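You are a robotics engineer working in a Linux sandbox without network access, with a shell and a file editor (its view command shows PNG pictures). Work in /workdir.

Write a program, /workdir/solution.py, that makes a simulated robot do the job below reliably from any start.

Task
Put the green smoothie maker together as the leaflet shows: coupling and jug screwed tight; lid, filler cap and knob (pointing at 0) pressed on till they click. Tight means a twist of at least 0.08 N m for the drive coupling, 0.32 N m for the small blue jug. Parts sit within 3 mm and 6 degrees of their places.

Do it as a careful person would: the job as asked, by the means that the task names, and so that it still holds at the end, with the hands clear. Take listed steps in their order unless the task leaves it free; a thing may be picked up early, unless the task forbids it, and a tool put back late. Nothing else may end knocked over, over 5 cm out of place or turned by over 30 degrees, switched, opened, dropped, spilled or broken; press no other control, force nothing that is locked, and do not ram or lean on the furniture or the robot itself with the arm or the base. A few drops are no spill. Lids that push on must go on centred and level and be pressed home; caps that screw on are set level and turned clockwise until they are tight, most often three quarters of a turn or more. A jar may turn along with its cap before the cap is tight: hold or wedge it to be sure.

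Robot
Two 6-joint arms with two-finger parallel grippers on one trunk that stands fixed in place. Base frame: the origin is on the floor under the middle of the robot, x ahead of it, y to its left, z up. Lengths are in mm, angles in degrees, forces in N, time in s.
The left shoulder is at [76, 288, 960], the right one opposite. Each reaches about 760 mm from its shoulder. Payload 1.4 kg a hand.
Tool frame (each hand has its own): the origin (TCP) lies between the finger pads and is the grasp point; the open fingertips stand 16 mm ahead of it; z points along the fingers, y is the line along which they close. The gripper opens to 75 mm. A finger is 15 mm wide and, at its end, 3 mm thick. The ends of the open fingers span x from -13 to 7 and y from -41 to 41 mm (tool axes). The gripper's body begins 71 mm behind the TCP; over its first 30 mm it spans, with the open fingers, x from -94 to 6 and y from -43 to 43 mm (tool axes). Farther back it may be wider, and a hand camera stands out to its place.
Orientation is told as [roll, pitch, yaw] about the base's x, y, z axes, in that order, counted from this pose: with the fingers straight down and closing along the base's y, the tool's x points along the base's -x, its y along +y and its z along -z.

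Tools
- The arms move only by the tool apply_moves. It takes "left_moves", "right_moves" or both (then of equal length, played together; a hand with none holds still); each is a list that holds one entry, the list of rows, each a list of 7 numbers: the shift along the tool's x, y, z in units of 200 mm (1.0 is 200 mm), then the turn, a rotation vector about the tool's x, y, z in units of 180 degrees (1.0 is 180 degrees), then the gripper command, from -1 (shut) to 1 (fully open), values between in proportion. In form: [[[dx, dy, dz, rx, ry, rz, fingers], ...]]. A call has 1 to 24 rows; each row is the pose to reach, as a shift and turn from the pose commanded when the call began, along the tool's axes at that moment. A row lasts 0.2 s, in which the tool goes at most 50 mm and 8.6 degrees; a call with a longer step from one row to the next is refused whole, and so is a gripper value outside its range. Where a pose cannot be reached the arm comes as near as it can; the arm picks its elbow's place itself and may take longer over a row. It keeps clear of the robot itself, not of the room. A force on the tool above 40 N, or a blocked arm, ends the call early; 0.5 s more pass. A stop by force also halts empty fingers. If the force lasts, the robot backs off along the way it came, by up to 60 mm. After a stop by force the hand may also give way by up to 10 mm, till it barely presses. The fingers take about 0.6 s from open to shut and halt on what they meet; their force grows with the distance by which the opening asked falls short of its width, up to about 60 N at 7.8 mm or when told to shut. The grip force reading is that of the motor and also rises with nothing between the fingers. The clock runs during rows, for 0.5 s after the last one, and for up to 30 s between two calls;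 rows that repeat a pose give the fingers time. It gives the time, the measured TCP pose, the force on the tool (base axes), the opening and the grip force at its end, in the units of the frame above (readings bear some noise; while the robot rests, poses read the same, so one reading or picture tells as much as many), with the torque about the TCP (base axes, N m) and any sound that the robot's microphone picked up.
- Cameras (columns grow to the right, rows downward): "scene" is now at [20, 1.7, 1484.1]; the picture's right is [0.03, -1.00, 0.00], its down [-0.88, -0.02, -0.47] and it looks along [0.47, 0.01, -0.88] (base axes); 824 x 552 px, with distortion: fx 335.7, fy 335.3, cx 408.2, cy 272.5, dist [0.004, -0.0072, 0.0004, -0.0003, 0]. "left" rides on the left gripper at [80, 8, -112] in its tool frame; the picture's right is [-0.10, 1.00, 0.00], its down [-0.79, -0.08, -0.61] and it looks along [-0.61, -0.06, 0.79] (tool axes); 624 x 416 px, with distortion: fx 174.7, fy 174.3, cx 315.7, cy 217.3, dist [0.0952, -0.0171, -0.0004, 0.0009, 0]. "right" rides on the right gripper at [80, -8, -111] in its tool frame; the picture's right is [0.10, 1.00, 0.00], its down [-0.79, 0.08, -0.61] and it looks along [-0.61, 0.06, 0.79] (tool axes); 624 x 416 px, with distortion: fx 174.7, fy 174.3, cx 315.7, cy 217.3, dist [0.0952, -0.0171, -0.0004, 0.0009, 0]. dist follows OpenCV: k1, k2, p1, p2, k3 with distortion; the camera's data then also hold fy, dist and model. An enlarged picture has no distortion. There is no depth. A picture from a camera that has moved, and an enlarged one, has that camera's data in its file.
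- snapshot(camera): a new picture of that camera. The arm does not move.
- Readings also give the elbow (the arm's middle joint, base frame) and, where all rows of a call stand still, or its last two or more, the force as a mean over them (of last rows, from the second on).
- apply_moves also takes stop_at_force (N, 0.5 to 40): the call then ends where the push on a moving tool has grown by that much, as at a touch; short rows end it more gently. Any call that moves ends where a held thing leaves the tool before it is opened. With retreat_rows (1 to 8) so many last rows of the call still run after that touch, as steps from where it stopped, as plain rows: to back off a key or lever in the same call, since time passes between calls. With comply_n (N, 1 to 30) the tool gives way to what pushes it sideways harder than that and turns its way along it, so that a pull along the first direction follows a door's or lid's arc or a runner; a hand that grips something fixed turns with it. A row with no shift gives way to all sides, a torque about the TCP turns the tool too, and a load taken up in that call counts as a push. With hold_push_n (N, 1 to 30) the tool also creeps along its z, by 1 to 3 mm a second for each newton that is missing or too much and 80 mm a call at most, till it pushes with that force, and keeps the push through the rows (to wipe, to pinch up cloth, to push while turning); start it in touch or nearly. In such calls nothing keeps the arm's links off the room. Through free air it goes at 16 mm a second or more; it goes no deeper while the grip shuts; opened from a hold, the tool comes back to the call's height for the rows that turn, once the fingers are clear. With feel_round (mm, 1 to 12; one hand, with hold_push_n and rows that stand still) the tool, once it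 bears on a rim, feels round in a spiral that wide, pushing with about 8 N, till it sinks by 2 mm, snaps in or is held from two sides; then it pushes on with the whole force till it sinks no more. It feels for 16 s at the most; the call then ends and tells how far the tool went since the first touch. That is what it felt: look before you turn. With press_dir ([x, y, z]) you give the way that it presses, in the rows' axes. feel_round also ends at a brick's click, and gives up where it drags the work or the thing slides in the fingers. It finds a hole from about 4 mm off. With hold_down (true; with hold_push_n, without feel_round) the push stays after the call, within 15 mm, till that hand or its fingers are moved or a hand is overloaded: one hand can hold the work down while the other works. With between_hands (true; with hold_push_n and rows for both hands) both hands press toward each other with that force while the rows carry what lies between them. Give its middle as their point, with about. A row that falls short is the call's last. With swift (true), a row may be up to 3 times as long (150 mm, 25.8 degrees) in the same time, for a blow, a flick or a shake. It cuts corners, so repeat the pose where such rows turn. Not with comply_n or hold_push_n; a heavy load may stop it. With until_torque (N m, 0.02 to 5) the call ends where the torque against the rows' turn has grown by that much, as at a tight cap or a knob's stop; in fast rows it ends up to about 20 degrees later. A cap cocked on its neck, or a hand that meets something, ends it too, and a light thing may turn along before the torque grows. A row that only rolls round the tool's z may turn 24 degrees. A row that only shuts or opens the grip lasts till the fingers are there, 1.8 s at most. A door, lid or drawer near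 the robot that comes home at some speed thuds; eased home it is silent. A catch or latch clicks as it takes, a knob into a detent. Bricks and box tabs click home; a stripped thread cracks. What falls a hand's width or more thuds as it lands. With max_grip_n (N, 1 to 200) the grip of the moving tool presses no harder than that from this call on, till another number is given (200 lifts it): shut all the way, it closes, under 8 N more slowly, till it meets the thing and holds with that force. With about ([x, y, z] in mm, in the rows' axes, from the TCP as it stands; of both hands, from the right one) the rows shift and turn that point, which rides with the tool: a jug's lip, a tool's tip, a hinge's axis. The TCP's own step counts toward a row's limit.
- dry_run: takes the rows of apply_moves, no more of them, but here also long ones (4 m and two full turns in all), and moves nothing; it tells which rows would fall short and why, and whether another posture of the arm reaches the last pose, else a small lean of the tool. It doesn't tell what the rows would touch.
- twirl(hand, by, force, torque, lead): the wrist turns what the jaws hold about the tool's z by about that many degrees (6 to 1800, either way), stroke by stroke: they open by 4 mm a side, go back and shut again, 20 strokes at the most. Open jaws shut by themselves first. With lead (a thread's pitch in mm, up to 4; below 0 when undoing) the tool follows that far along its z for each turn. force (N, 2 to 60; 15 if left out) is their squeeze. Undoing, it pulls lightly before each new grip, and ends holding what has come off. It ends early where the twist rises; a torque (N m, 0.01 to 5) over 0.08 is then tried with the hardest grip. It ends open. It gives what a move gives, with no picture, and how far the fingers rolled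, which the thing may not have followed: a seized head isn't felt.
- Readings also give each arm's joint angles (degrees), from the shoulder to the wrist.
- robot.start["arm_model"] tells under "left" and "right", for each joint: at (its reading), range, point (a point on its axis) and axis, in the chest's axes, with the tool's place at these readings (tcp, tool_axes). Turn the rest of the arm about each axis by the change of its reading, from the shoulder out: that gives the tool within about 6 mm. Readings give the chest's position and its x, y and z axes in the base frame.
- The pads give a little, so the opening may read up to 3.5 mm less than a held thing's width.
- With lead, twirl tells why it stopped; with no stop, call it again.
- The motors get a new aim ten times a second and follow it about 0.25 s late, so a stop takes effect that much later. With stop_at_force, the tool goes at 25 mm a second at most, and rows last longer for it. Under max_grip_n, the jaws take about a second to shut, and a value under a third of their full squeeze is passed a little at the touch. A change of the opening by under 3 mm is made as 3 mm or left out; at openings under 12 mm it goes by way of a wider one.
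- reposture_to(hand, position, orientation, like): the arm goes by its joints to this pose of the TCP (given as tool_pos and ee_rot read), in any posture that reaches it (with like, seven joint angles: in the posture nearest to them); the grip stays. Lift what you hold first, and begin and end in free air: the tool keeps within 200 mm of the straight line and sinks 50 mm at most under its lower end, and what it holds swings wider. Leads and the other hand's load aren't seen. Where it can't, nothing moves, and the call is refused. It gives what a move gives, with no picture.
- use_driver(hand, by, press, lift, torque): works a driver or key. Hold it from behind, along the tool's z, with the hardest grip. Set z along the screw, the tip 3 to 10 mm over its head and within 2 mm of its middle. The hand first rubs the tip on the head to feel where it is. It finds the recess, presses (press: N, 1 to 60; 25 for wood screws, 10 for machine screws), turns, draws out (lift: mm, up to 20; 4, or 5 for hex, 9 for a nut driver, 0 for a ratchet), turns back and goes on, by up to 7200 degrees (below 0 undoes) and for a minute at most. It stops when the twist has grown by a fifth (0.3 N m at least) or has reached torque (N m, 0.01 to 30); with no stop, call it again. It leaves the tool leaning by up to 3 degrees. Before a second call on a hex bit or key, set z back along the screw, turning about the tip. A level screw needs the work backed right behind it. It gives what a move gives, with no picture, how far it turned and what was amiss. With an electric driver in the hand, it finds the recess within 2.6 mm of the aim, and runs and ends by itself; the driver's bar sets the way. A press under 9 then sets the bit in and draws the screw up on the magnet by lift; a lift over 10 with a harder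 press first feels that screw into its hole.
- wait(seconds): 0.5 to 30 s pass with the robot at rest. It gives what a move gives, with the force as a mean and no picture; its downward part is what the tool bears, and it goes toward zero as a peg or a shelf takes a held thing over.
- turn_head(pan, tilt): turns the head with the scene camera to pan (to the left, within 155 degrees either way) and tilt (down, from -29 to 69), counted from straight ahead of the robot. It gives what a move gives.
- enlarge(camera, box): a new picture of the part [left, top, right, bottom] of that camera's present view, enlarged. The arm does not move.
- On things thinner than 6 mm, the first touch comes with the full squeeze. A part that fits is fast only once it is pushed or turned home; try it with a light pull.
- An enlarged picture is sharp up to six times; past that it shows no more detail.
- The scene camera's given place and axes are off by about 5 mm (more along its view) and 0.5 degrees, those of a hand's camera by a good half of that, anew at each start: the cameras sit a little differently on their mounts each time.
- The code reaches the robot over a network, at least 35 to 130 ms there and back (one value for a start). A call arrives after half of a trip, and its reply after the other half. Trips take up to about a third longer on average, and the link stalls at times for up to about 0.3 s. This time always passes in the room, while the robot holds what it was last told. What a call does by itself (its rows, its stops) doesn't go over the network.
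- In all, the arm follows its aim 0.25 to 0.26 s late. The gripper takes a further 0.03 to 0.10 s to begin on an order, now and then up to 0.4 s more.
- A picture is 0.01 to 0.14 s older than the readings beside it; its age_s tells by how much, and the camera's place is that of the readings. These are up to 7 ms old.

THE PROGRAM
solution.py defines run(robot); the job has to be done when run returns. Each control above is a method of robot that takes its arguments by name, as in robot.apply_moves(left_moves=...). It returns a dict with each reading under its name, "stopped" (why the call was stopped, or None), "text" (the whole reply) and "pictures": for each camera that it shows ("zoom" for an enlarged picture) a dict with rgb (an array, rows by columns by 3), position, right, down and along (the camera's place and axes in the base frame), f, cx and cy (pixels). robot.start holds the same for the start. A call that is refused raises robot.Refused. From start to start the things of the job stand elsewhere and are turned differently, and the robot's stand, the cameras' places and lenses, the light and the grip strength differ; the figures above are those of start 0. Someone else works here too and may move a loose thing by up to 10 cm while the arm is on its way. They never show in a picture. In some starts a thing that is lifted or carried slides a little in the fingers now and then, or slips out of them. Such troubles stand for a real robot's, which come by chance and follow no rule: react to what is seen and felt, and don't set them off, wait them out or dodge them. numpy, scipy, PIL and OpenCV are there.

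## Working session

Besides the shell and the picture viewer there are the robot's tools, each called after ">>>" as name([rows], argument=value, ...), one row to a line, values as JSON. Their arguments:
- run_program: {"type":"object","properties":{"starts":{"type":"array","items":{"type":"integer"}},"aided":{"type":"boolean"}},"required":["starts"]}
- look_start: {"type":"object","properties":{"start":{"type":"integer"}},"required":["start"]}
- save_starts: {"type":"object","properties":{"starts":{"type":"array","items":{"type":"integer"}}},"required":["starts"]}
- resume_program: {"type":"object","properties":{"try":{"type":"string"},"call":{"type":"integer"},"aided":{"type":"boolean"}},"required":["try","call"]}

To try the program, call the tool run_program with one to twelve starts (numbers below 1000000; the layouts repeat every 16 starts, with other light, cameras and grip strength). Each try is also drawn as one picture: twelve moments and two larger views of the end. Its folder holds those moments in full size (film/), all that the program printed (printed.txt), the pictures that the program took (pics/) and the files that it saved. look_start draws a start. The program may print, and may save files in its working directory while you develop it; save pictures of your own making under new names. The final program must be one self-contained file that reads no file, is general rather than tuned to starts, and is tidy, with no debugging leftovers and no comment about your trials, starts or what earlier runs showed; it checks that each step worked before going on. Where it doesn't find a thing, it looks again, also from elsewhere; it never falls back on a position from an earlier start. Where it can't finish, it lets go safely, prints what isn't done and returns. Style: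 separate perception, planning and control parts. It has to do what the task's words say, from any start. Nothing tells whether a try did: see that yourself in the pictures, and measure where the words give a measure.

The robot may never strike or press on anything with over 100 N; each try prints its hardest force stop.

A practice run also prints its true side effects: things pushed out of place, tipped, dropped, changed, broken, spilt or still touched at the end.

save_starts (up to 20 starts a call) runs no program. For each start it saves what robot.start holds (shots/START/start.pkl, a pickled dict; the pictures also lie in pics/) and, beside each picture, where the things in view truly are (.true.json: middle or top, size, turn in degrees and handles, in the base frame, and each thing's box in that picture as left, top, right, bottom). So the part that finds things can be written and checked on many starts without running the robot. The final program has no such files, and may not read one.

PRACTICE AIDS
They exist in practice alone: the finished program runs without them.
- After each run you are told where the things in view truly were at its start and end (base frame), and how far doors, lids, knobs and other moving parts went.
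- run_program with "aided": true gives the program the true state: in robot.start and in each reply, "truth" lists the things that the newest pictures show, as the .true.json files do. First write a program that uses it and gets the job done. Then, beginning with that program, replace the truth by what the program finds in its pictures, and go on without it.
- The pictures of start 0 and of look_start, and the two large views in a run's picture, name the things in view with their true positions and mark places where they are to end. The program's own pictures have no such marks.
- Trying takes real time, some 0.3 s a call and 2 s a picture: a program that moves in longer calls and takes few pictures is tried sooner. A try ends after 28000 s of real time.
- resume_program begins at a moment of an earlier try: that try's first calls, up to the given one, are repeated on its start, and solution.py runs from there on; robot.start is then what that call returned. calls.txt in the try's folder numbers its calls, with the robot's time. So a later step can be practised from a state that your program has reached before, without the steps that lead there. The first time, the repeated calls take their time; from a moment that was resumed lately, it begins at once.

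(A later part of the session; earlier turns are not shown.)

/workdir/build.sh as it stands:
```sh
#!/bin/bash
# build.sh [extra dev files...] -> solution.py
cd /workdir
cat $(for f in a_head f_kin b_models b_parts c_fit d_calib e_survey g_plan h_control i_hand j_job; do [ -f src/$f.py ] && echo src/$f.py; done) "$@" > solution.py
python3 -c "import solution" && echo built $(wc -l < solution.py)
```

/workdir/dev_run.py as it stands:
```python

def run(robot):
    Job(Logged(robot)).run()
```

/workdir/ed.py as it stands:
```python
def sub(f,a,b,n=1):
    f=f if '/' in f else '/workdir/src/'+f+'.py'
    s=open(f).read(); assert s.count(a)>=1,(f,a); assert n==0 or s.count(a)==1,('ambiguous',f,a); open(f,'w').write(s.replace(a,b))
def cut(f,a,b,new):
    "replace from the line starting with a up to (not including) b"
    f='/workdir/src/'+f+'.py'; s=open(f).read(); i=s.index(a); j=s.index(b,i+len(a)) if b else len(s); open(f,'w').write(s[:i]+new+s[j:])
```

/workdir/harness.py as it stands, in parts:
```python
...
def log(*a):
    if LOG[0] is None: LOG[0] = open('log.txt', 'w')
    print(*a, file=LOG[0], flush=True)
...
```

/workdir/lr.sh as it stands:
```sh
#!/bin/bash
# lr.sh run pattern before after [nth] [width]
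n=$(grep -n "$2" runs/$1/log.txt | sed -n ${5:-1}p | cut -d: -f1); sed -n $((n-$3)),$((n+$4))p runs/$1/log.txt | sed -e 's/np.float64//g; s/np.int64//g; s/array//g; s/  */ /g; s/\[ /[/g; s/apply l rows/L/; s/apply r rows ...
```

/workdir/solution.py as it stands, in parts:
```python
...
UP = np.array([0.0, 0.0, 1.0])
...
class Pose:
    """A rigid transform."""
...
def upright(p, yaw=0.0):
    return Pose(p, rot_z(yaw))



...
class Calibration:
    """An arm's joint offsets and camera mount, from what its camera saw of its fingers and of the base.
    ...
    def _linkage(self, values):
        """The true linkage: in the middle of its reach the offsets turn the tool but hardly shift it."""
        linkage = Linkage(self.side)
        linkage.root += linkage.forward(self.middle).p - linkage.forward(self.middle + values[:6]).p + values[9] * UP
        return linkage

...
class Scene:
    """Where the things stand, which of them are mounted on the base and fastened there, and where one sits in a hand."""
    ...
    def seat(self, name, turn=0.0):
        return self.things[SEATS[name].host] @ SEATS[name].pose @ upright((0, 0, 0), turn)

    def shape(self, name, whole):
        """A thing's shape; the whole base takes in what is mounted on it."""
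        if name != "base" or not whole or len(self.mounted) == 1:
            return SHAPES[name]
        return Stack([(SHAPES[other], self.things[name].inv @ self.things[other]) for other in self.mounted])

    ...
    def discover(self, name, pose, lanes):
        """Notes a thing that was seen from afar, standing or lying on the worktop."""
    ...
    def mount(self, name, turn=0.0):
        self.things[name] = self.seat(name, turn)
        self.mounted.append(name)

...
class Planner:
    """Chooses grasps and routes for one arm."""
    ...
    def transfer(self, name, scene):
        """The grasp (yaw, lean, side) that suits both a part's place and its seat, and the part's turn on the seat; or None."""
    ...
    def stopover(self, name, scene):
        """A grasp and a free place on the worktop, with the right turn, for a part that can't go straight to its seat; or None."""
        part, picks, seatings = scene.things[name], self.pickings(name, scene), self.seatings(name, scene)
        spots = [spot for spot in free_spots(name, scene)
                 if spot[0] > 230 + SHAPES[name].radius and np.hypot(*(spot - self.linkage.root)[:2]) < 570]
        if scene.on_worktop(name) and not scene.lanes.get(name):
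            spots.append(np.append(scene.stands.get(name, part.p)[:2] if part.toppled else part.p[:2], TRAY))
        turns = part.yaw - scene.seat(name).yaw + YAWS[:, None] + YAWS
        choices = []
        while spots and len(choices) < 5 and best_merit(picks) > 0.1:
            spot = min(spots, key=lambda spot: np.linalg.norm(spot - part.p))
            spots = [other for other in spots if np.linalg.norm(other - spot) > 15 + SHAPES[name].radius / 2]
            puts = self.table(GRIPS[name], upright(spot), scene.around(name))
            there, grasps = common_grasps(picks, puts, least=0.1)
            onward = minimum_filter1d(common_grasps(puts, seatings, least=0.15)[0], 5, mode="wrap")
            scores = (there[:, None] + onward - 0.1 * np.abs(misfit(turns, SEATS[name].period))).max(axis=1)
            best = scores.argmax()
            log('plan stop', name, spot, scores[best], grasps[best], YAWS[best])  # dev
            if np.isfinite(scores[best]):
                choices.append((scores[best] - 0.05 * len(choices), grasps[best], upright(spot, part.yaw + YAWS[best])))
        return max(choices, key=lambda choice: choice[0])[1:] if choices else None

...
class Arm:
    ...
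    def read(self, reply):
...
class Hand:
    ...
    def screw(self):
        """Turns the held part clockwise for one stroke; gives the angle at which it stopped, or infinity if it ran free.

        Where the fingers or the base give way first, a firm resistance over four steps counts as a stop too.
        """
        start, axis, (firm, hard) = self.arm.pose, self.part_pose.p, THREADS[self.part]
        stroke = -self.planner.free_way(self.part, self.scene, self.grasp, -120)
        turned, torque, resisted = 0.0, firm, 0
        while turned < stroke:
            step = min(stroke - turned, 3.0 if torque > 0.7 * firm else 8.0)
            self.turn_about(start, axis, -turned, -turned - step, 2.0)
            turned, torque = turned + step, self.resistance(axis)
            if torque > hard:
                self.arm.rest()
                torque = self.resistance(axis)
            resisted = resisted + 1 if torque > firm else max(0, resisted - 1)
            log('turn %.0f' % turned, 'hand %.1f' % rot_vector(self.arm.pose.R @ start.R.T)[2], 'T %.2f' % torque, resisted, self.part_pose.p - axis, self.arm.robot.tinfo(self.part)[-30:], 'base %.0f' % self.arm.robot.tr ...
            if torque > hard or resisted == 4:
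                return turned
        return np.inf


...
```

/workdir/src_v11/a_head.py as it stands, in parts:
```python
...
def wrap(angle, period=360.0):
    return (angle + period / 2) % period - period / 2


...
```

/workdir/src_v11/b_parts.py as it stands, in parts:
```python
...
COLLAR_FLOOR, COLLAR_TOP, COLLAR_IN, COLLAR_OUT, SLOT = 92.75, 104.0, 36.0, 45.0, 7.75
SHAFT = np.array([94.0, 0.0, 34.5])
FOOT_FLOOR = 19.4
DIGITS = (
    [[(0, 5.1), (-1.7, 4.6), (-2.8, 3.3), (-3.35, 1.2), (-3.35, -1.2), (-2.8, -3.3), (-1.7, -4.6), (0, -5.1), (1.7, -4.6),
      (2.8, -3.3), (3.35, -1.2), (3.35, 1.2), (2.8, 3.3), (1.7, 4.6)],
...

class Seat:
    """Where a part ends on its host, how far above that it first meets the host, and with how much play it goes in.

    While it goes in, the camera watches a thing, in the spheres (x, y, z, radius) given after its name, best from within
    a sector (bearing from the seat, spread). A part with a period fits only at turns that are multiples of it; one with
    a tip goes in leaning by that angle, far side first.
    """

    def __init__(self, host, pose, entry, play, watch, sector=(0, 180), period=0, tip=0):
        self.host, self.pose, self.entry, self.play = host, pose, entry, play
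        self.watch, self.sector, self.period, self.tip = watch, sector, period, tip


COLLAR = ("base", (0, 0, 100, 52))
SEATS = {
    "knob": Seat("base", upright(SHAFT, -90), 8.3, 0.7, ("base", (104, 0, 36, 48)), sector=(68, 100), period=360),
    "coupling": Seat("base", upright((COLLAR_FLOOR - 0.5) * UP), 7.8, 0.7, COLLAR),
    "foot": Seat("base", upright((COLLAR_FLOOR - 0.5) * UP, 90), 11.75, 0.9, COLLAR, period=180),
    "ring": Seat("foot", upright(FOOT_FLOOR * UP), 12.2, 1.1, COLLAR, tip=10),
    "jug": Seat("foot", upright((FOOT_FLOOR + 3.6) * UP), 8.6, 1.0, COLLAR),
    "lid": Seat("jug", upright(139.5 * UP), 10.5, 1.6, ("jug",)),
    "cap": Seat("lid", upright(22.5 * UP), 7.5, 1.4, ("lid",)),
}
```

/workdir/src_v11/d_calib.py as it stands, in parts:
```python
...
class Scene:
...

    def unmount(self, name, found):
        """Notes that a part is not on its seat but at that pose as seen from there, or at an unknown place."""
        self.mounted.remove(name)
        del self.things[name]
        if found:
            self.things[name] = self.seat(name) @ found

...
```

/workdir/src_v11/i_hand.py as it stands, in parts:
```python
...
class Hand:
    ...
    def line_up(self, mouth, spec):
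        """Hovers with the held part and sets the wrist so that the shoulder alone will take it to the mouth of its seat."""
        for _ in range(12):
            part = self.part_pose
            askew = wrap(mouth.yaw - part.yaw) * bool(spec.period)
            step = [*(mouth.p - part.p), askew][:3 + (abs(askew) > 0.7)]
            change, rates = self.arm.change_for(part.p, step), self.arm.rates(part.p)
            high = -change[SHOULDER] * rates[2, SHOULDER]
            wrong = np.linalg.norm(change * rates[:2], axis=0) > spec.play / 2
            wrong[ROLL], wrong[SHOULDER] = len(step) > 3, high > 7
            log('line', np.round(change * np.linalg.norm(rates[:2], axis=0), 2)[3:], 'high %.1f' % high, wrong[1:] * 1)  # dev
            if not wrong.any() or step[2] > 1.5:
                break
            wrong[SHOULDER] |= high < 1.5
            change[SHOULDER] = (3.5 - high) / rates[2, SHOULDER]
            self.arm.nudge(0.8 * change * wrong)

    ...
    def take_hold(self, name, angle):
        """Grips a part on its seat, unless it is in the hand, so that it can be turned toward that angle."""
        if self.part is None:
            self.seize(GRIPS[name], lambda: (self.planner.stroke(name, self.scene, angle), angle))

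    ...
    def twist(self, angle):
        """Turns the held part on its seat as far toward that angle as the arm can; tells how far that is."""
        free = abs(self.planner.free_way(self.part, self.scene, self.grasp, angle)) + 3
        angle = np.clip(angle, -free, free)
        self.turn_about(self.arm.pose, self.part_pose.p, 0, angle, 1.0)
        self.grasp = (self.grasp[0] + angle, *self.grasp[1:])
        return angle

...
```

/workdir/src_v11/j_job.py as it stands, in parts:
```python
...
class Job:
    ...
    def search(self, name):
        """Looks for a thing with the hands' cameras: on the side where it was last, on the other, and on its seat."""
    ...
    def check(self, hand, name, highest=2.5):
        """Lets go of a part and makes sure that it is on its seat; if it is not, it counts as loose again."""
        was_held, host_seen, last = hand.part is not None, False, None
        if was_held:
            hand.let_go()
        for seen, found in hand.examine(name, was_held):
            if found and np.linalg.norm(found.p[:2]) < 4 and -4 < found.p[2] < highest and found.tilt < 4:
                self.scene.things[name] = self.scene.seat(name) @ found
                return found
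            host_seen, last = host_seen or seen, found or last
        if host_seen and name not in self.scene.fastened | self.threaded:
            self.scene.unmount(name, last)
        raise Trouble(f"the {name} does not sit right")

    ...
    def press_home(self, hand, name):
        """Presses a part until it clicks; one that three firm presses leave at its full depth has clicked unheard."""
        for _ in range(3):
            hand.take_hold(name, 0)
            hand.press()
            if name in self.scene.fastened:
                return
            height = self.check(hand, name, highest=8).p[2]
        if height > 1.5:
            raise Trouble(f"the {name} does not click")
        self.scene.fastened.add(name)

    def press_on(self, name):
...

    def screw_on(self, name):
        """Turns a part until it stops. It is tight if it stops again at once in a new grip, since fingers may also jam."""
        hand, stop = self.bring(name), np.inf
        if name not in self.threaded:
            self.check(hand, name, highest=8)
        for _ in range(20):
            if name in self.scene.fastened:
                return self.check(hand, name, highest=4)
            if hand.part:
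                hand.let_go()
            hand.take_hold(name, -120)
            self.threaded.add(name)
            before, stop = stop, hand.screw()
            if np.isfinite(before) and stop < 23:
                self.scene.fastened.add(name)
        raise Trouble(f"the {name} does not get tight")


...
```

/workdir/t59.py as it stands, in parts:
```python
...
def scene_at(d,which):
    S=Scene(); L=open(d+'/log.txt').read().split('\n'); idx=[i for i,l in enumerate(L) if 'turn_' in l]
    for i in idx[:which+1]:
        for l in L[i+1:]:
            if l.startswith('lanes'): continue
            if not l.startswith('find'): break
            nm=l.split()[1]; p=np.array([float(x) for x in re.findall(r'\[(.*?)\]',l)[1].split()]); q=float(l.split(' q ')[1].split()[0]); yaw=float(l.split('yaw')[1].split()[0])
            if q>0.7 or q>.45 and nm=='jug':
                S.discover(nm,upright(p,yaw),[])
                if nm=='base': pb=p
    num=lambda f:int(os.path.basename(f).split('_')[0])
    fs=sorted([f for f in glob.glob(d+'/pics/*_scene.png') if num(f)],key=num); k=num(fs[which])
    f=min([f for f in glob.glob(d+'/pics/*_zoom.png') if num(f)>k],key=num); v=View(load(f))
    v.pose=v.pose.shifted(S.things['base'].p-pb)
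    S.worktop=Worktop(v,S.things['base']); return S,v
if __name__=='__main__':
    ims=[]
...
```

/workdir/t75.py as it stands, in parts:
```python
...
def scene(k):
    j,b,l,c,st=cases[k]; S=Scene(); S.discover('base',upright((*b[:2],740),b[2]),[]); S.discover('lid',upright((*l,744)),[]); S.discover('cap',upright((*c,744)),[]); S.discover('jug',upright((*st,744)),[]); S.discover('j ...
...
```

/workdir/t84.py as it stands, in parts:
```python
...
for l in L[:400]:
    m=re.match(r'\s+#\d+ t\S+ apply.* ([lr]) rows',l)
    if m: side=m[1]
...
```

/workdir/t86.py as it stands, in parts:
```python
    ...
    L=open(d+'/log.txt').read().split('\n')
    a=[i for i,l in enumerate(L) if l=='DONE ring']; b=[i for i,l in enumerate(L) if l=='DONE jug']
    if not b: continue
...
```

```bash
cd /workdir; cat > /tmp/e.py <<'EOF'
from ed import *
sub('j_job','''    def screw_on(self, name):
''','''    def turn_back(self, hand, name):
        """Turns the jug back on its foot so far that its thread will leave the handle where the leaflet shows it."""
        def still_to_go(about):
            return about + wrap(self.scene.things["base"].yaw + HANDLE_BEARING + JUG_THREAD - self.scene.things[name].yaw - about)

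        angle = still_to_go(177.5)
        for _ in range(6):
            log('back', angle)  # dev
            if angle < 2.5:
                break
            hand.take_hold(name, angle)
            angle = still_to_go(angle)
            angle -= hand.twist(angle)
            self.check(hand, name, highest=8)
            angle = still_to_go(angle)

    def screw_on(self, name):
''')
sub('j_job','''            self.check(hand, name, highest=8)
        for _ in range(20):
''','''            self.check(hand, name, highest=8)
            if name == "jug":
                self.turn_back(hand, name)
        for _ in range(20):
''')
sub('b_parts','''FOOT_FLOOR = 19.4
''','''FOOT_FLOOR = 19.4
HANDLE_BEARING, JUG_THREAD = -90.0, 269.0
''')
EOF
python3 /tmp/e.py; ./build.sh harness.py dev_run.py; ls runs/056_start238/pics | head -20 | tr '\n' ' '
```

```text
built 2474
000_left.json 000_left.png 000_right.json 000_right.png 000_scene.json 000_scene.png 005_scene.json 005_scene.png 006_zoom.json 006_zoom.png 007_zoom.json 007_zoom.png 008_zoom.json 008_zoom.png 009_zoom.json 009_zoom.png 010_zoom.json 010_zoom.png 011_zoom.json 011_zoom.png 
```

>>> run_program(starts=[246,249,258,247], aided=true)

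```text
start 246: the program ran to its end; ended at 946 s after 762 calls; force stops 0; side effects: none; picture: runs/057_start246/film.png
truly, at the start (base frame, mm): green motor base middle [512.0, -16.0, 792.0], turned -74.0 degrees; jug foot middle [569.0, 348.0, 760.0], turned 132.0 degrees; sealing ring middle [528.0, 180.0, 754.0], turned -90.0 degrees; speed knob middle [423.0, 336.0, 753.0], turned 1.0 degrees; drive coupling middle [433.0, 180.0, 750.0], turned -90.0 degrees; small blue jug middle [498.0, -355.0, 819.0], turned 90.0 degrees; small black lid middle [408.0, -221.0, 759.0], turned -90.0 degrees; yellow filler cap middle [383.0, -384.0, 758.0], turned -90.0 degrees; baking tray middle [453.0, -299.0, 746.0], turned -90.0 degrees; baking tray middle [488.0, 240.0, 746.0], turned -90.0 degrees
truly, at the end (base frame, mm): green motor base middle [427.0, -42.0, 792.0], turned -23.0 degrees; jug foot middle [442.0, -10.0, 848.0], turned 156.0 degrees; sealing ring middle [442.0, -10.0, 854.0], turned -50.0 degrees; speed knob middle [405.0, -96.0, 783.0], turned -23.0 degrees; drive coupling middle [441.0, -10.0, 838.0], turned -38.0 degrees; small blue jug middle [442.0, 12.0, 931.0], turned -89.0 degrees; small black lid middle [442.0, -10.0, 1011.0], turned -55.0 degrees; yellow filler cap middle [442.0, -10.0, 1034.0], turned -41.0 degrees; baking tray middle [454.0, -301.0, 746.0], turned -90.0 degrees; baking tray middle [488.0, 240.0, 746.0], turned -90.0 degrees
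foot: the foot is not where it was
The smoothie maker is put together.

start 249: the program ran to its end; ended at 1459 s after 1073 calls; force stops 0; side effects: none; picture: runs/057_start249/film.png
truly, at the start (base frame, mm): green motor base middle [582.0, -69.0, 792.0], turned 95.0 degrees; jug foot middle [598.0, 254.0, 760.0], turned -40.0 degrees; sealing ring middle [552.0, 120.0, 754.0], turned -96.0 degrees; speed knob middle [455.0, 320.0, 753.0], turned -125.0 degrees; drive coupling middle [457.0, 130.0, 750.0], turned -96.0 degrees; small blue jug middle [617.0, -389.0, 819.0], turned 104.0 degrees; small black lid middle [497.0, -280.0, 759.0], turned -76.0 degrees; yellow filler cap middle [512.0, -444.0, 758.0], turned -76.0 degrees; baking tray middle [559.0, -345.0, 746.0], turned -76.0 degrees
truly, at the end (base frame, mm): green motor base middle [424.0, -190.0, 792.0], turned 134.0 degrees; jug foot middle [374.0, -325.0, 786.0], turned -49.0 degrees; speed knob middle [466.0, -149.0, 783.0], turned 134.0 degrees; drive coupling middle [398.0, -215.0, 838.0], turned -95.0 degrees; small blue jug middle [454.0, -299.0, 804.0], turned -82.0 degrees; small black lid middle [617.0, -274.0, 759.0], turned -96.0 degrees; yellow filler cap middle [577.0, -428.0, 758.0], turned -102.0 degrees
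jug: the jug does not sit right
jug: the jug does not sit right
jug: the jug does not sit right
jug: the jug does not sit right
jug: the jug does not sit right
lid: the lid is not where it was
lid: the lid is not where it was
lid: the lid is not where it was
lid: the lid is not where it was
lid: the jug is not where it was
lid: the jug is not where it was
lid: the jug is not where it was
lid: the jug is not where it was
Not done: lid, cap

start 258: the program ran to its end; ended at 1127 s after 953 calls; force stops 0; side effects: none; picture: runs/057_start258/film.png
truly, at the start (base frame, mm): green motor base middle [458.0, 6.0, 792.0], turned 139.0 degrees; jug foot middle [295.0, 265.0, 760.0], turned 131.0 degrees; sealing ring middle [351.0, 162.0, 754.0], turned -42.0 degrees; speed knob middle [210.0, 117.0, 753.0], turned -124.0 degrees; drive coupling middle [287.0, 92.0, 750.0], turned -42.0 degrees; small blue jug middle [703.0, -198.0, 819.0], turned 136.0 degrees; small black lid middle [544.0, -168.0, 759.0], turned -44.0 degrees; yellow filler cap middle [643.0, -300.0, 758.0], turned -44.0 degrees; baking tray middle [280.0, 173.0, 746.0], turned -42.0 degrees; leaflet middle [554.0, 343.0, 873.0], turned -60.0 degrees
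truly, at the end (base frame, mm): green motor base middle [425.0, -75.0, 792.0], turned -134.0 degrees; jug foot middle [451.0, -100.0, 848.0], turned -134.0 degrees; sealing ring middle [452.0, -100.0, 854.0], turned -28.0 degrees; speed knob middle [383.0, -35.0, 783.0], turned -132.0 degrees; drive coupling middle [451.0, -100.0, 838.0], turned 65.0 degrees; small blue jug middle [437.0, -84.0, 931.0], turned -49.0 degrees; small black lid middle [451.0, -100.0, 1011.0], turned -14.0 degrees; yellow filler cap middle [451.0, -100.0, 1032.0], turned -34.0 degrees; baking tray middle [256.0, 184.0, 746.0], turned -43.0 degrees; leaflet middle [554.0, 343.0, 873.0], turned -60.0 degrees
foot: the foot is not where it was
jug: the jug does not sit right
jug: the jug does not sit right
lid: the lid is not where it was
The smoothie maker is put together.

start 247: the program ran to its end; ended at 920 s after 782 calls; force stops 0; side effects: none; picture: runs/057_start247/film.png
truly, at the start (base frame, mm): green motor base middle [528.0, -18.0, 792.0], turned -97.0 degrees; jug foot middle [542.0, 311.0, 760.0], turned 28.0 degrees; sealing ring middle [574.0, 174.0, 754.0], turned -88.0 degrees; speed knob middle [438.0, 225.0, 753.0], turned 137.0 degrees; drive coupling middle [479.0, 171.0, 750.0], turned -88.0 degrees; small blue jug middle [570.0, -326.0, 819.0], turned 91.0 degrees; small black lid middle [477.0, -194.0, 759.0], turned -89.0 degrees; yellow filler cap middle [455.0, -357.0, 758.0], turned -89.0 degrees; baking tray middle [533.0, 232.0, 746.0], turned -88.0 degrees; baking tray middle [524.0, -271.0, 746.0], turned -89.0 degrees
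truly, at the end (base frame, mm): green motor base middle [479.0, -26.0, 792.0], turned -58.0 degrees; jug foot middle [508.0, -7.0, 848.0], turned 122.0 degrees; sealing ring middle [508.0, -7.0, 854.0], turned -69.0 degrees; speed knob middle [429.0, -57.0, 783.0], turned -59.0 degrees; drive coupling middle [509.0, -8.0, 838.0], turned -69.0 degrees; small blue jug middle [514.0, 14.0, 931.0], turned -106.0 degrees; small black lid middle [508.0, -7.0, 1011.0], turned -69.0 degrees; yellow filler cap middle [508.0, -7.0, 1032.0], turned -44.0 degrees; baking tray middle [524.0, -271.0, 746.0], turned -89.0 degrees; baking tray middle [533.0, 232.0, 746.0], turned -88.0 degrees
The smoothie maker is put together.
```

```bash
cd /workdir; ./lr.sh 057_start247 "^back" 3 42 1 190
```

```text
look base [523.1 5. 739.4] yaw 172.7 tilt 0.3 q 0.76 moved [-0.1 1.1 -0.4] true base [518.2 1.7 740. ] yaw 173.0 tilt 0
look jug [523.6 6.5 859.9] yaw -54.0 tilt 0.3 q 0.87 moved [0.3 1.2 5.6] true jug [518.7 2.6 859. ] yaw -55.0 tilt 0
examine jug [-1.2 0.1 5.7] yaw 43.9 tilt 0.7 jug [518.7 2.6 859. ] yaw -55.0 tilt 0 base [518.2 1.7 740. ] yaw 173.0 tilt 0
back 45.668222741616546
stroke plan jug ((68.9871297571988), ((20), (45), 1))
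 #529 t625.2 R 6 p[495.6 54.7 1039.7] F[3.2 2.6 1.9] w40.2/0 
look jug [524. 5.4 861.4] yaw -54.4 tilt 0.3 q 0.89 moved [0.4 -1. 1.4] true jug [518.7 2.6 859. ] yaw -55.0 tilt 0
 #531 t627.1 R 4 p[495.3 54.8 1012. ] F[3.1 2.8 1.4] w40.2/0 
 #532 t627.9 R 1 p[497.9 53.1 1011.6] F[-3.1 -2.8 -1.3] w40.2/0 
 #533 t628.6 R 1 p[497.5 53.4 1012.4] F[-1.4 -1.3 -0.9] w40.2/0 
reach jug [-0.5 -0.4 0.9]
 #534 t629.6 apply {'max_grip_n': 200} r rows 1 p[497.5 53.7 1012.5] F[0. -0.7 0.1] w4.5/55 
look jug [522.4 5.4 860.8] yaw -55.6 tilt 0.4 q 0.82 moved [-1.6 -0. -0.6] true jug [518.3 3. 859. ] yaw -57.0 tilt 0
 #536 t633.9 R 16 p[474.2 20.3 1013.7] F[-2.5 -0.4 0.2] w5.1/55 
 #537 t634.7 R 1 p[474.4 20.2 1014.8] F[-0.4 1.6 0.2] w4.8/55 
 #538 t635.9 R 1 p[474.3 20.6 1014.7] F[-0.6 -0.4 -1.3] w39.9/0 
 #539 t637.2 R 4 p[473.4 20.2 1046.9] F[-2.1 -1.5 -1.2] w39.9/0 
look base [520.4 4.7 740.2] yaw 172.7 tilt 0.1 q 0.15 moved [-1.5 0.8 -0. ] true base [511.4 -5.6 740. ] yaw -156.0 tilt 0
look jug [515. -0.4 859.5] yaw -19.8 tilt 0.2 q 0.86 moved [-7.4 -5.8 -1.2] true jug [510.9 -5.3 859. ] yaw -21.0 tilt 0
examine jug [5.5 -6.4 4.3] yaw 78.0 tilt 0.7 jug [510.9 -5.3 859. ] yaw -21.0 tilt 0 base [511.4 -5.6 740. ] yaw -156.0 tilt 0
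 #542 t641.2 R 8 p[426.9 -56.5 1066.6] F[-0.5 -0.2 -1.1] w74.7/0 
look base [516.2 -1.6 740.4] yaw 175.3 tilt 0.6 q 0.71 moved [-5.7 -5.5 0.1] true base [511.4 -5.6 740. ] yaw -156.0 tilt 0
look jug [516. -1.8 859.5] yaw -20.2 tilt 0.1 q 0.85 moved [-0.4 -0.1 -1.4] true jug [510.9 -5.3 859. ] yaw -21.0 tilt 0
examine jug [-1.1 -0.3 4.2] yaw 75.0 tilt 0.4 jug [510.9 -5.3 859. ] yaw -21.0 tilt 0 base [511.4 -5.6 740. ] yaw -156.0 tilt 0
back 14.510466119078046
stroke plan jug ((69.30625020189473), ((50), (35), 1))
 #545 t646.3 R 5 p[468.7 30.3 1043.3] F[-0.7 -1.7 -0.4] w39.9/0 
look jug [515.4 -0.4 859.7] yaw -20.0 tilt 0.4 q 0.86 moved [-0.6 1.4 0.2] true jug [510.9 -5.3 859. ] yaw -21.0 tilt 0
 #547 t648.4 R 5 p[468.6 31.4 1009.2] F[2.4 1.6 0.5] w39.9/0 
 #548 t649.2 R 1 p[471.3 32.5 1009.4] F[1.6 0.4 1.5] w39.9/0 
 #549 t650.0 R 1 p[467.2 29.5 1010.2] F[0.3 -0.1 0.8] w39.9/0 
 #550 t650.9 R 1 p[471.9 32.5 1011.1] F[-2.7 -1.4 -0.7] w39.9/0 
 #551 t651.9 R 1 p[470.7 30.2 1005.8] F[1.4 0.3 0.3] w39.9/0 
 #552 t652.6 R 1 p[472. 32.1 1007.6] F[0.9 0.6 -0.6] w39.9/0 
 #553 t653.4 R 1 p[470.8 32.8 1008.2] F[-0.1 0.7 0.1] w39.9/0 
reach jug [0.8 0.5 -1.4]
 #554 t654.4 apply {'max_grip_n': 200} r rows 1 p[470.8 31.9 1008.5] F[-1.3 -1.2 -0.5] w4.2/54 
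look jug [514.9 -0.8 860. ] yaw -19.3 tilt 0.2 q 0.86 moved [-0.5 -0.4 0.3] true jug [510.8 -4.6 859. ] yaw -20.0 tilt 0
 #556 t656.3 R 5 p[468.6 20.1 1009.9] F[-2.5 0.9 -1.1] w4.5/55 
 #557 t657.0 R 1 p[467.9 20.8 1009.9] F[-3.3 -0.3 -2.5] w4.2/55 
 #558 t658.0 R 1 p[468.4 20.5 1010.2] F[0.8 -0.2 0.1] w40.2/0 
 #559 t659.4 R 4 p[468.1 20.7 1041.9] F[-2.7 -0.8 -1.9] w40.2/0 
look base [514.2 -2.9 739.8] yaw 174.8 tilt 0.6 q 0.55 moved [-0.9 -2.3 -1.1] true base [509.4 -6.7 740. ] yaw -149.0 tilt 0
look jug [513.5 -2.1 859.4] yaw -12.8 tilt 0.2 q 0.82 moved [-1.4 -1.3 -0.6] true jug [509.1 -6.8 859. ] yaw -14.0 tilt 0
examine jug [0.3 -1.5 3.6] yaw 82.4 tilt 0.2 jug [509.1 -6.8 859. ] yaw -14.0 tilt 0 base [509.4 -6.7 740. ] yaw -149.0 tilt 0
back 7.17011415419006
```

```bash
cd /workdir; cp src_v11/j_job.py src/j_job.py; cp src_v11/b_parts.py src/b_parts.py; ./build.sh harness.py dev_run.py
cat > t87.py <<'EOF'
from t59 import *
import solution, time
np.set_printoptions(precision=1,suppress=True,linewidth=200)
solution.log=lambda *a:None
def state(d):
    L=open(d+'/log.txt').read().split('\n'); end=L.index('DONE ring')
    S=Scene(); T={}; side=None; vals={}
    for l in L[:end]:
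        m=re.match(r'\s+#\d+ t\S+ apply.* ([lr]) rows',l)
        if m: side=m[1]
        if l.startswith('cal'): vals[side]=np.array(re.findall(r'\[(.*?)\]',l)[0].split(),float)
        m=re.search(r'true (\w+) \[(.*?)\] yaw (\S+)',l)
        if m and l.startswith(('find','look')):
            p=upright(np.array(m[2].split(),float),float(m[3]))
            if m[1] not in T or m[1] in('base','jug','lid','cap'): T[m[1]]=p
            if l.startswith('find') and p.p[2]<760: S.places.append(p.p)
    for n in ('base','jug','lid','cap'): S.discover(n,T[n],[])
    for n in ('knob','coupling','foot','ring'): S.mount(n)
    class W:
        def plain(self,p): return np.ones(p.shape[:-1],bool)
    S.worktop=W()
    P={}
    for s,sg in (('l',1),('r',-1)):
        c=Calibration(sg,Pose()); c.values=vals[s]; c.linkage=c._linkage(c.values); P[s]=Planner(c)
    return S,P
if __name__=='__main__':
  ds=sorted(glob.glob('runs/056_start*')+glob.glob('runs/053_start22[34]')+glob.glob('runs/044_start21[45]'),key=lambda d:int(d.split('start')[1])%16)
  for d in ds:
    S,P=state(d); pl=P['r']; out=[]
    for period in (0,360):
        SEATS['jug'].period=period; SEATS['jug'].pose=upright((FOOT_FLOOR+3.6)*UP,89)
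        sc=[]; solution.log=lambda *a:sc.append(a)
        t=pl.transfer('jug',S)
        if t: out.append('direct %.2f %s hand turn %.0f'%(sc[-1][2],tuple(map(int,t[0])),wrap(t[1]+S.seat('jug').yaw-S.things['jug'].yaw)))
        else:
            s=pl.stopover('jug',S); best=max(a[3] for a in sc if a[0]=='plan stop')
            out.append('STOP %.2f %s at %s turn %.0f'%(best,tuple(map(int,s[0])),s[1].p[:2],wrap(s[1].yaw-S.things['jug'].yaw)))
            old=S.things['jug']; S.things['jug']=s[1]
            for k in 'lr':
                try: t=P[k].transfer('jug',S)
                except Trouble: t=None
                out[-1]+=' %s:%s'%(k,'%.2f'%sc[-1][2] if t else '-')
            S.things['jug']=old
    print(int(d.split('start')[1])%16,'base %.0f'%S.things['base'].yaw,' | '.join(out))
EOF
time python3 t87.py
```

```text
built 2455
0 base -148 STOP 1.41 (5, 50, -1) at [392. 162.] turn 50 l:1.61 r:1.53 | STOP 1.21 (5, 50, -1) at [392. 162.] turn 85 l:1.61 r:1.53
1 base -171 direct 1.32 (-10, 35, -1) hand turn 25 | direct 1.31 (-25, 35, 1) hand turn 92
2 base 49 direct 0.12 (35, 40, 1) hand turn 0 | STOP 1.90 (50, 45, 1) at [368. 138.] turn -35 l:1.52 r:1.58
3 base 39 STOP 1.22 (-10, 50, -1) at [392. 150.] turn 65 l:1.53 r:1.59 | STOP 0.99 (35, 50, 1) at [392. 150.] turn -25 l:1.52 r:1.58
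4 base 177 direct 1.53 (-15, 30, -1) hand turn 35 | direct 1.50 (-60, 30, -1) hand turn 81
5 base 178 direct 1.53 (-15, 30, -1) hand turn 40 | direct 1.52 (-40, 30, 1) hand turn 85
6 base -168 direct 1.53 (-5, 30, 1) hand turn 50 | direct 1.52 (-35, 30, 1) hand turn 101
7 base 174 direct 1.53 (0, 30, 1) hand turn 45 | direct 1.52 (-25, 30, 1) hand turn 82
8 base -177 direct 0.99 (0, 40, 1) hand turn 35 | direct 0.85 (-25, 40, 1) hand turn 100
9 base 26 direct 1.60 (20, 25, 1) hand turn 10 | direct 0.98 (65, 35, 1) hand turn -79
10 base -178 direct 1.53 (0, 30, 1) hand turn 40 | direct 1.52 (-30, 30, 1) hand turn 88
11 base -171 direct 1.60 (-25, 25, -1) hand turn 35 | direct 1.59 (-45, 25, 1) hand turn 105
12 base 171 direct 1.53 (5, 30, 1) hand turn 30 | direct 1.53 (-15, 30, 1) hand turn 72
13 base -180 direct 0.99 (5, 40, 1) hand turn 30 | direct 0.96 (-20, 40, 1) hand turn 93
14 base -178 direct 1.53 (5, 30, 1) hand turn 35 | direct 1.52 (-20, 30, 1) hand turn 76
15 base -149 STOP -1.62 (-10, 65, -1) at [380. 150.] turn 65 l:1.53 r:1.53 | STOP -1.72 (-10, 65, -1) at [380. 150.] turn 75 l:1.53 r:1.50
real	1m34.529s
user	1m33.835s
sys	0m0.248s
```

```bash
cd /workdir; cat > /tmp/e.py <<'EOF'
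from ed import *
cut('b_parts','class Seat:',None,'''class Seat:
    """Where a part goes on its host, how far above that it first meets the host, and with how much play it goes in.

    While it goes in, the camera watches a thing, in the spheres (x, y, z, radius) given after its name, best from within
    a sector (bearing from the seat, spread). A part with a period has to be within swivel of a turn that is a multiple
    of it; one with a tip goes in leaning by that angle, far side first.
    """

    def __init__(self, host, pose, entry, play, watch, sector=(0, 180), period=0, swivel=180, tip=0):
        self.host, self.pose, self.entry, self.play = host, pose, entry, play
        self.watch, self.sector, self.period, self.swivel, self.tip = watch, sector, period, swivel, tip


COLLAR = ("base", (0, 0, 100, 52))
SEATS = {
    "knob": Seat("base", upright(SHAFT, -90), 8.3, 0.7, ("base", (104, 0, 36, 48)), sector=(68, 100), period=360, swivel=0.7),
    "coupling": Seat("base", upright((COLLAR_FLOOR - 0.5) * UP), 7.8, 0.7, COLLAR),
    "foot": Seat("base", upright((COLLAR_FLOOR - 0.5) * UP, 90), 11.75, 0.9, COLLAR, period=180, swivel=0.7),
    "ring": Seat("foot", upright(FOOT_FLOOR * UP), 12.2, 1.1, COLLAR, tip=10),
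    # The jug goes in with its handle at the back: three quarters of a turn bring it to the left, as in the leaflet.
    "jug": Seat("foot", upright((FOOT_FLOOR + 3.6) * UP, 90), 8.6, 1.0, COLLAR, period=360, swivel=3),
    "lid": Seat("jug", upright(139.5 * UP), 10.5, 1.6, ("jug",)),
    "cap": Seat("lid", upright(22.5 * UP), 7.5, 1.4, ("lid",)),
}
''')
sub('i_hand','''            askew = wrap(mouth.yaw - part.yaw) * bool(spec.period)
            step = [*(mouth.p - part.p), askew][:3 + (abs(askew) > 0.7)]
''','''            askew = wrap(mouth.yaw - part.yaw)
            step = [*(mouth.p - part.p), askew][:3 + (abs(askew) > spec.swivel)]
''')
sub('d_calib','''    def unmount(self, name, found):
''','''    def confirm(self, name, found):
        """Notes that a part sits at that pose as seen from its seat; the foot is alike both ways round."""
        self.things[name] = self.seat(name) @ (Pose(found.p) if name == "foot" else found)

    def unmount(self, name, found):
''')
sub('j_job','''                self.scene.things[name] = self.scene.seat(name) @ found
''','''                self.scene.confirm(name, found)
''')
EOF
python3 /tmp/e.py; ./build.sh harness.py dev_run.py; python3 - <<'EOF'
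import cv2,glob
im=cv2.imread('/workdir/runs/052_start1/hand1.png'); cv2.imwrite('/tmp/m.png',cv2.resize(im[130:240,440:770],None,fx=3.5,fy=3.5,interpolation=cv2.INTER_CUBIC))
EOF
```

```text
built 2460
```

View /tmp/m.png

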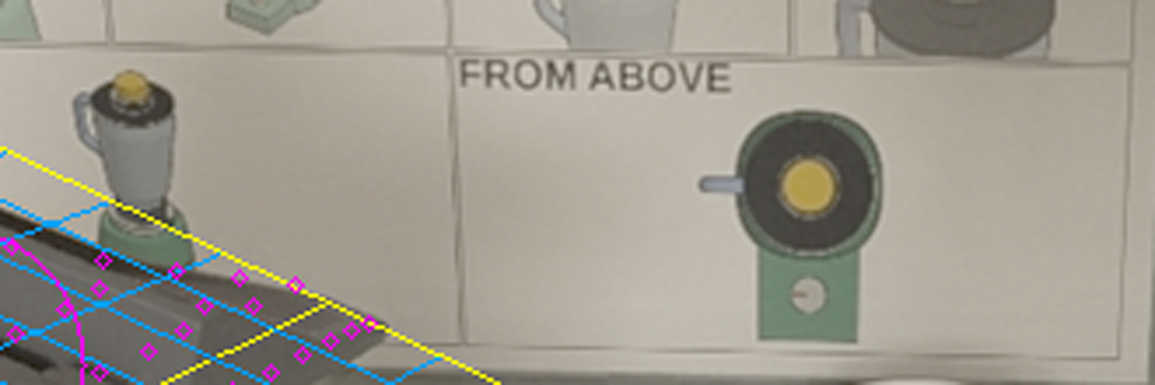

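```bash
cd /workdir && ls && wc -l solution.py src/* && diff -r src src_v11 | head -120; cat t85.py
```

```text
__pycache__
base1.pkl
baseviews.pkl
build.sh
bundle.py
cal12.pkl
cal12b.pkl
dev.py
dev_run.py
devvis.py
dv.py
e1.py
e2.py
e3.py
e4.py
e5.py
e6.py
e7.py
e8.py
ed.py
exp1.py
exp10.py
exp11.py
exp12.py
exp2.py
exp3.py
exp4.py
exp5.py
exp6.py
exp7.py
exp8.py
exp9.py
exp_from.py
exp_knob.py
exp_left.py
exp_pull.py
fails.py
final_v10.py
glyphs.pkl
harness.py
ik.py
ims_base.pkl
ims_foot.pkl
ims_knob.pkl
kin.py
lg.sh
lr.sh
lv.sh
mont.py
pics
res1.pkl
runs
shapes0.py
shapes1.py
shots
solution.py
src
src_v1
src_v10
src_v11
src_v2
src_v3
src_v4
src_v5
src_v6
src_v7
src_v8
src_v9
start0
strip.py
t1.py
t10.py
t11.py
t12.py
t13.py
t14.py
t15.py
t16.py
t17.py
t18.py
t19.py
t2.py
t20.py
t21.py
t22.py
t23.py
t24.py
t25.py
t26.py
t27.py
t28.py
t29.py
t3.py
t30.py
t31.py
t32.py
t33.py
t34.py
t35.py
t36.py
t37.py
t38.py
t39.py
t4.py
t40.py
t41.py
t42.py
t43.py
t44.py
t45.py
t46.py
t47.py
t48.py
t49.py
t5.py
t50.py
t51.py
t52.py
t53.py
t54.py
t55.py
t56.py
t57.py
t58.py
t59.py
t6.py
t60.py
t61.py
t62.py
t63.py
t64.py
t65.py
t66.py
t67.py
t68.py
t69.py
t7.py
t70.py
t71.py
t72.py
t73.py
t74.py
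t75.py
t76.py
t77.py
t78.py
t79.py
t8.py
t80.py
t81.py
t82.py
t83.py
t84.py
t85.py
t86.py
t87.py
t9.py
vis0.py
which.py
  2460 solution.py
   120 src/a_head.py
   148 src/b_models.py
    86 src/b_parts.py
   226 src/c_fit.py
   263 src/d_calib.py
   174 src/e_survey.py
    70 src/f_kin.py
   423 src/g_plan.py
   246 src/h_control.py
   424 src/i_hand.py
   215 src/j_job.py
  4855 total
diff -r src/b_parts.py src_v11/b_parts.py
64c64
<     """Where a part goes on its host, how far above that it first meets the host, and with how much play it goes in.
---
>     """Where a part ends on its host, how far above that it first meets the host, and with how much play it goes in.
67,68c67,68
<     a sector (bearing from the seat, spread). A part with a period has to be within swivel of a turn that is a multiple
<     of it; one with a tip goes in leaning by that angle, far side first.
---
>     a sector (bearing from the seat, spread). A part with a period fits only at turns that are multiples of it; one with
>     a tip goes in leaning by that angle, far side first.
71c71
<     def __init__(self, host, pose, entry, play, watch, sector=(0, 180), period=0, swivel=180, tip=0):
---
>     def __init__(self, host, pose, entry, play, watch, sector=(0, 180), period=0, tip=0):
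73c73
<         self.watch, self.sector, self.period, self.swivel, self.tip = watch, sector, period, swivel, tip
---
>         self.watch, self.sector, self.period, self.tip = watch, sector, period, tip
78c78
<     "knob": Seat("base", upright(SHAFT, -90), 8.3, 0.7, ("base", (104, 0, 36, 48)), sector=(68, 100), period=360, swivel=0.7),
---
>     "knob": Seat("base", upright(SHAFT, -90), 8.3, 0.7, ("base", (104, 0, 36, 48)), sector=(68, 100), period=360),
80c80
<     "foot": Seat("base", upright((COLLAR_FLOOR - 0.5) * UP, 90), 11.75, 0.9, COLLAR, period=180, swivel=0.7),
---
>     "foot": Seat("base", upright((COLLAR_FLOOR - 0.5) * UP, 90), 11.75, 0.9, COLLAR, period=180),
82,83c82
<     # The jug goes in with its handle at the back: three quarters of a turn bring it to the left, as in the leaflet.
<     "jug": Seat("foot", upright((FOOT_FLOOR + 3.6) * UP, 90), 8.6, 1.0, COLLAR, period=360, swivel=3),
---
>     "jug": Seat("foot", upright((FOOT_FLOOR + 3.6) * UP), 8.6, 1.0, COLLAR),
diff -r src/d_calib.py src_v11/d_calib.py
193,196d192
<     def confirm(self, name, found):
<         """Notes that a part sits at that pose as seen from its seat; the foot is alike both ways round."""
<         self.things[name] = self.seat(name) @ (Pose(found.p) if name == "foot" else found)
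< 
diff -r src/i_hand.py src_v11/i_hand.py
331,332c331,332
<             askew = wrap(mouth.yaw - part.yaw)
<             step = [*(mouth.p - part.p), askew][:3 + (abs(askew) > spec.swivel)]
---
>             askew = wrap(mouth.yaw - part.yaw) * bool(spec.period)
>             step = [*(mouth.p - part.p), askew][:3 + (abs(askew) > 0.7)]
diff -r src/j_job.py src_v11/j_job.py
141c141
<                 self.scene.confirm(name, found)
---
>                 self.scene.things[name] = self.scene.seat(name) @ found
import glob,re,numpy as np
from solution import wrap
for d in sorted(glob.glob('runs/05[036]_start*')+glob.glob('runs/044_start*')):
    L=open(d+'/log.txt').read().split('\n')
    a=[i for i,l in enumerate(L) if l=='DONE ring']; b=[i for i,l in enumerate(L) if l=='DONE jug']
    if not b: continue
    ys=[];T=[]
    for l in L[a[0]:b[0]]:
        if l.startswith('turn'):
            m=re.search(r'T (\S+) .*yaw (\S+) tilt \S+ base (\S+)',l)
            if m: ys.append(float(m[2])-float(m[3])); T.append(float(m[1]))
    y=np.degrees(np.unwrap(np.radians(ys))); T=np.array(T)
    k=np.flatnonzero(T>0.33)
    print(d[5:],'start %.0f end %.0f total %.0f'%(wrap(y[0]),wrap(y[-1]),y[-1]-y[0]),'first>0.33 at %.0f'%(y[k[0]]-y[0]) if len(k) else '')
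```

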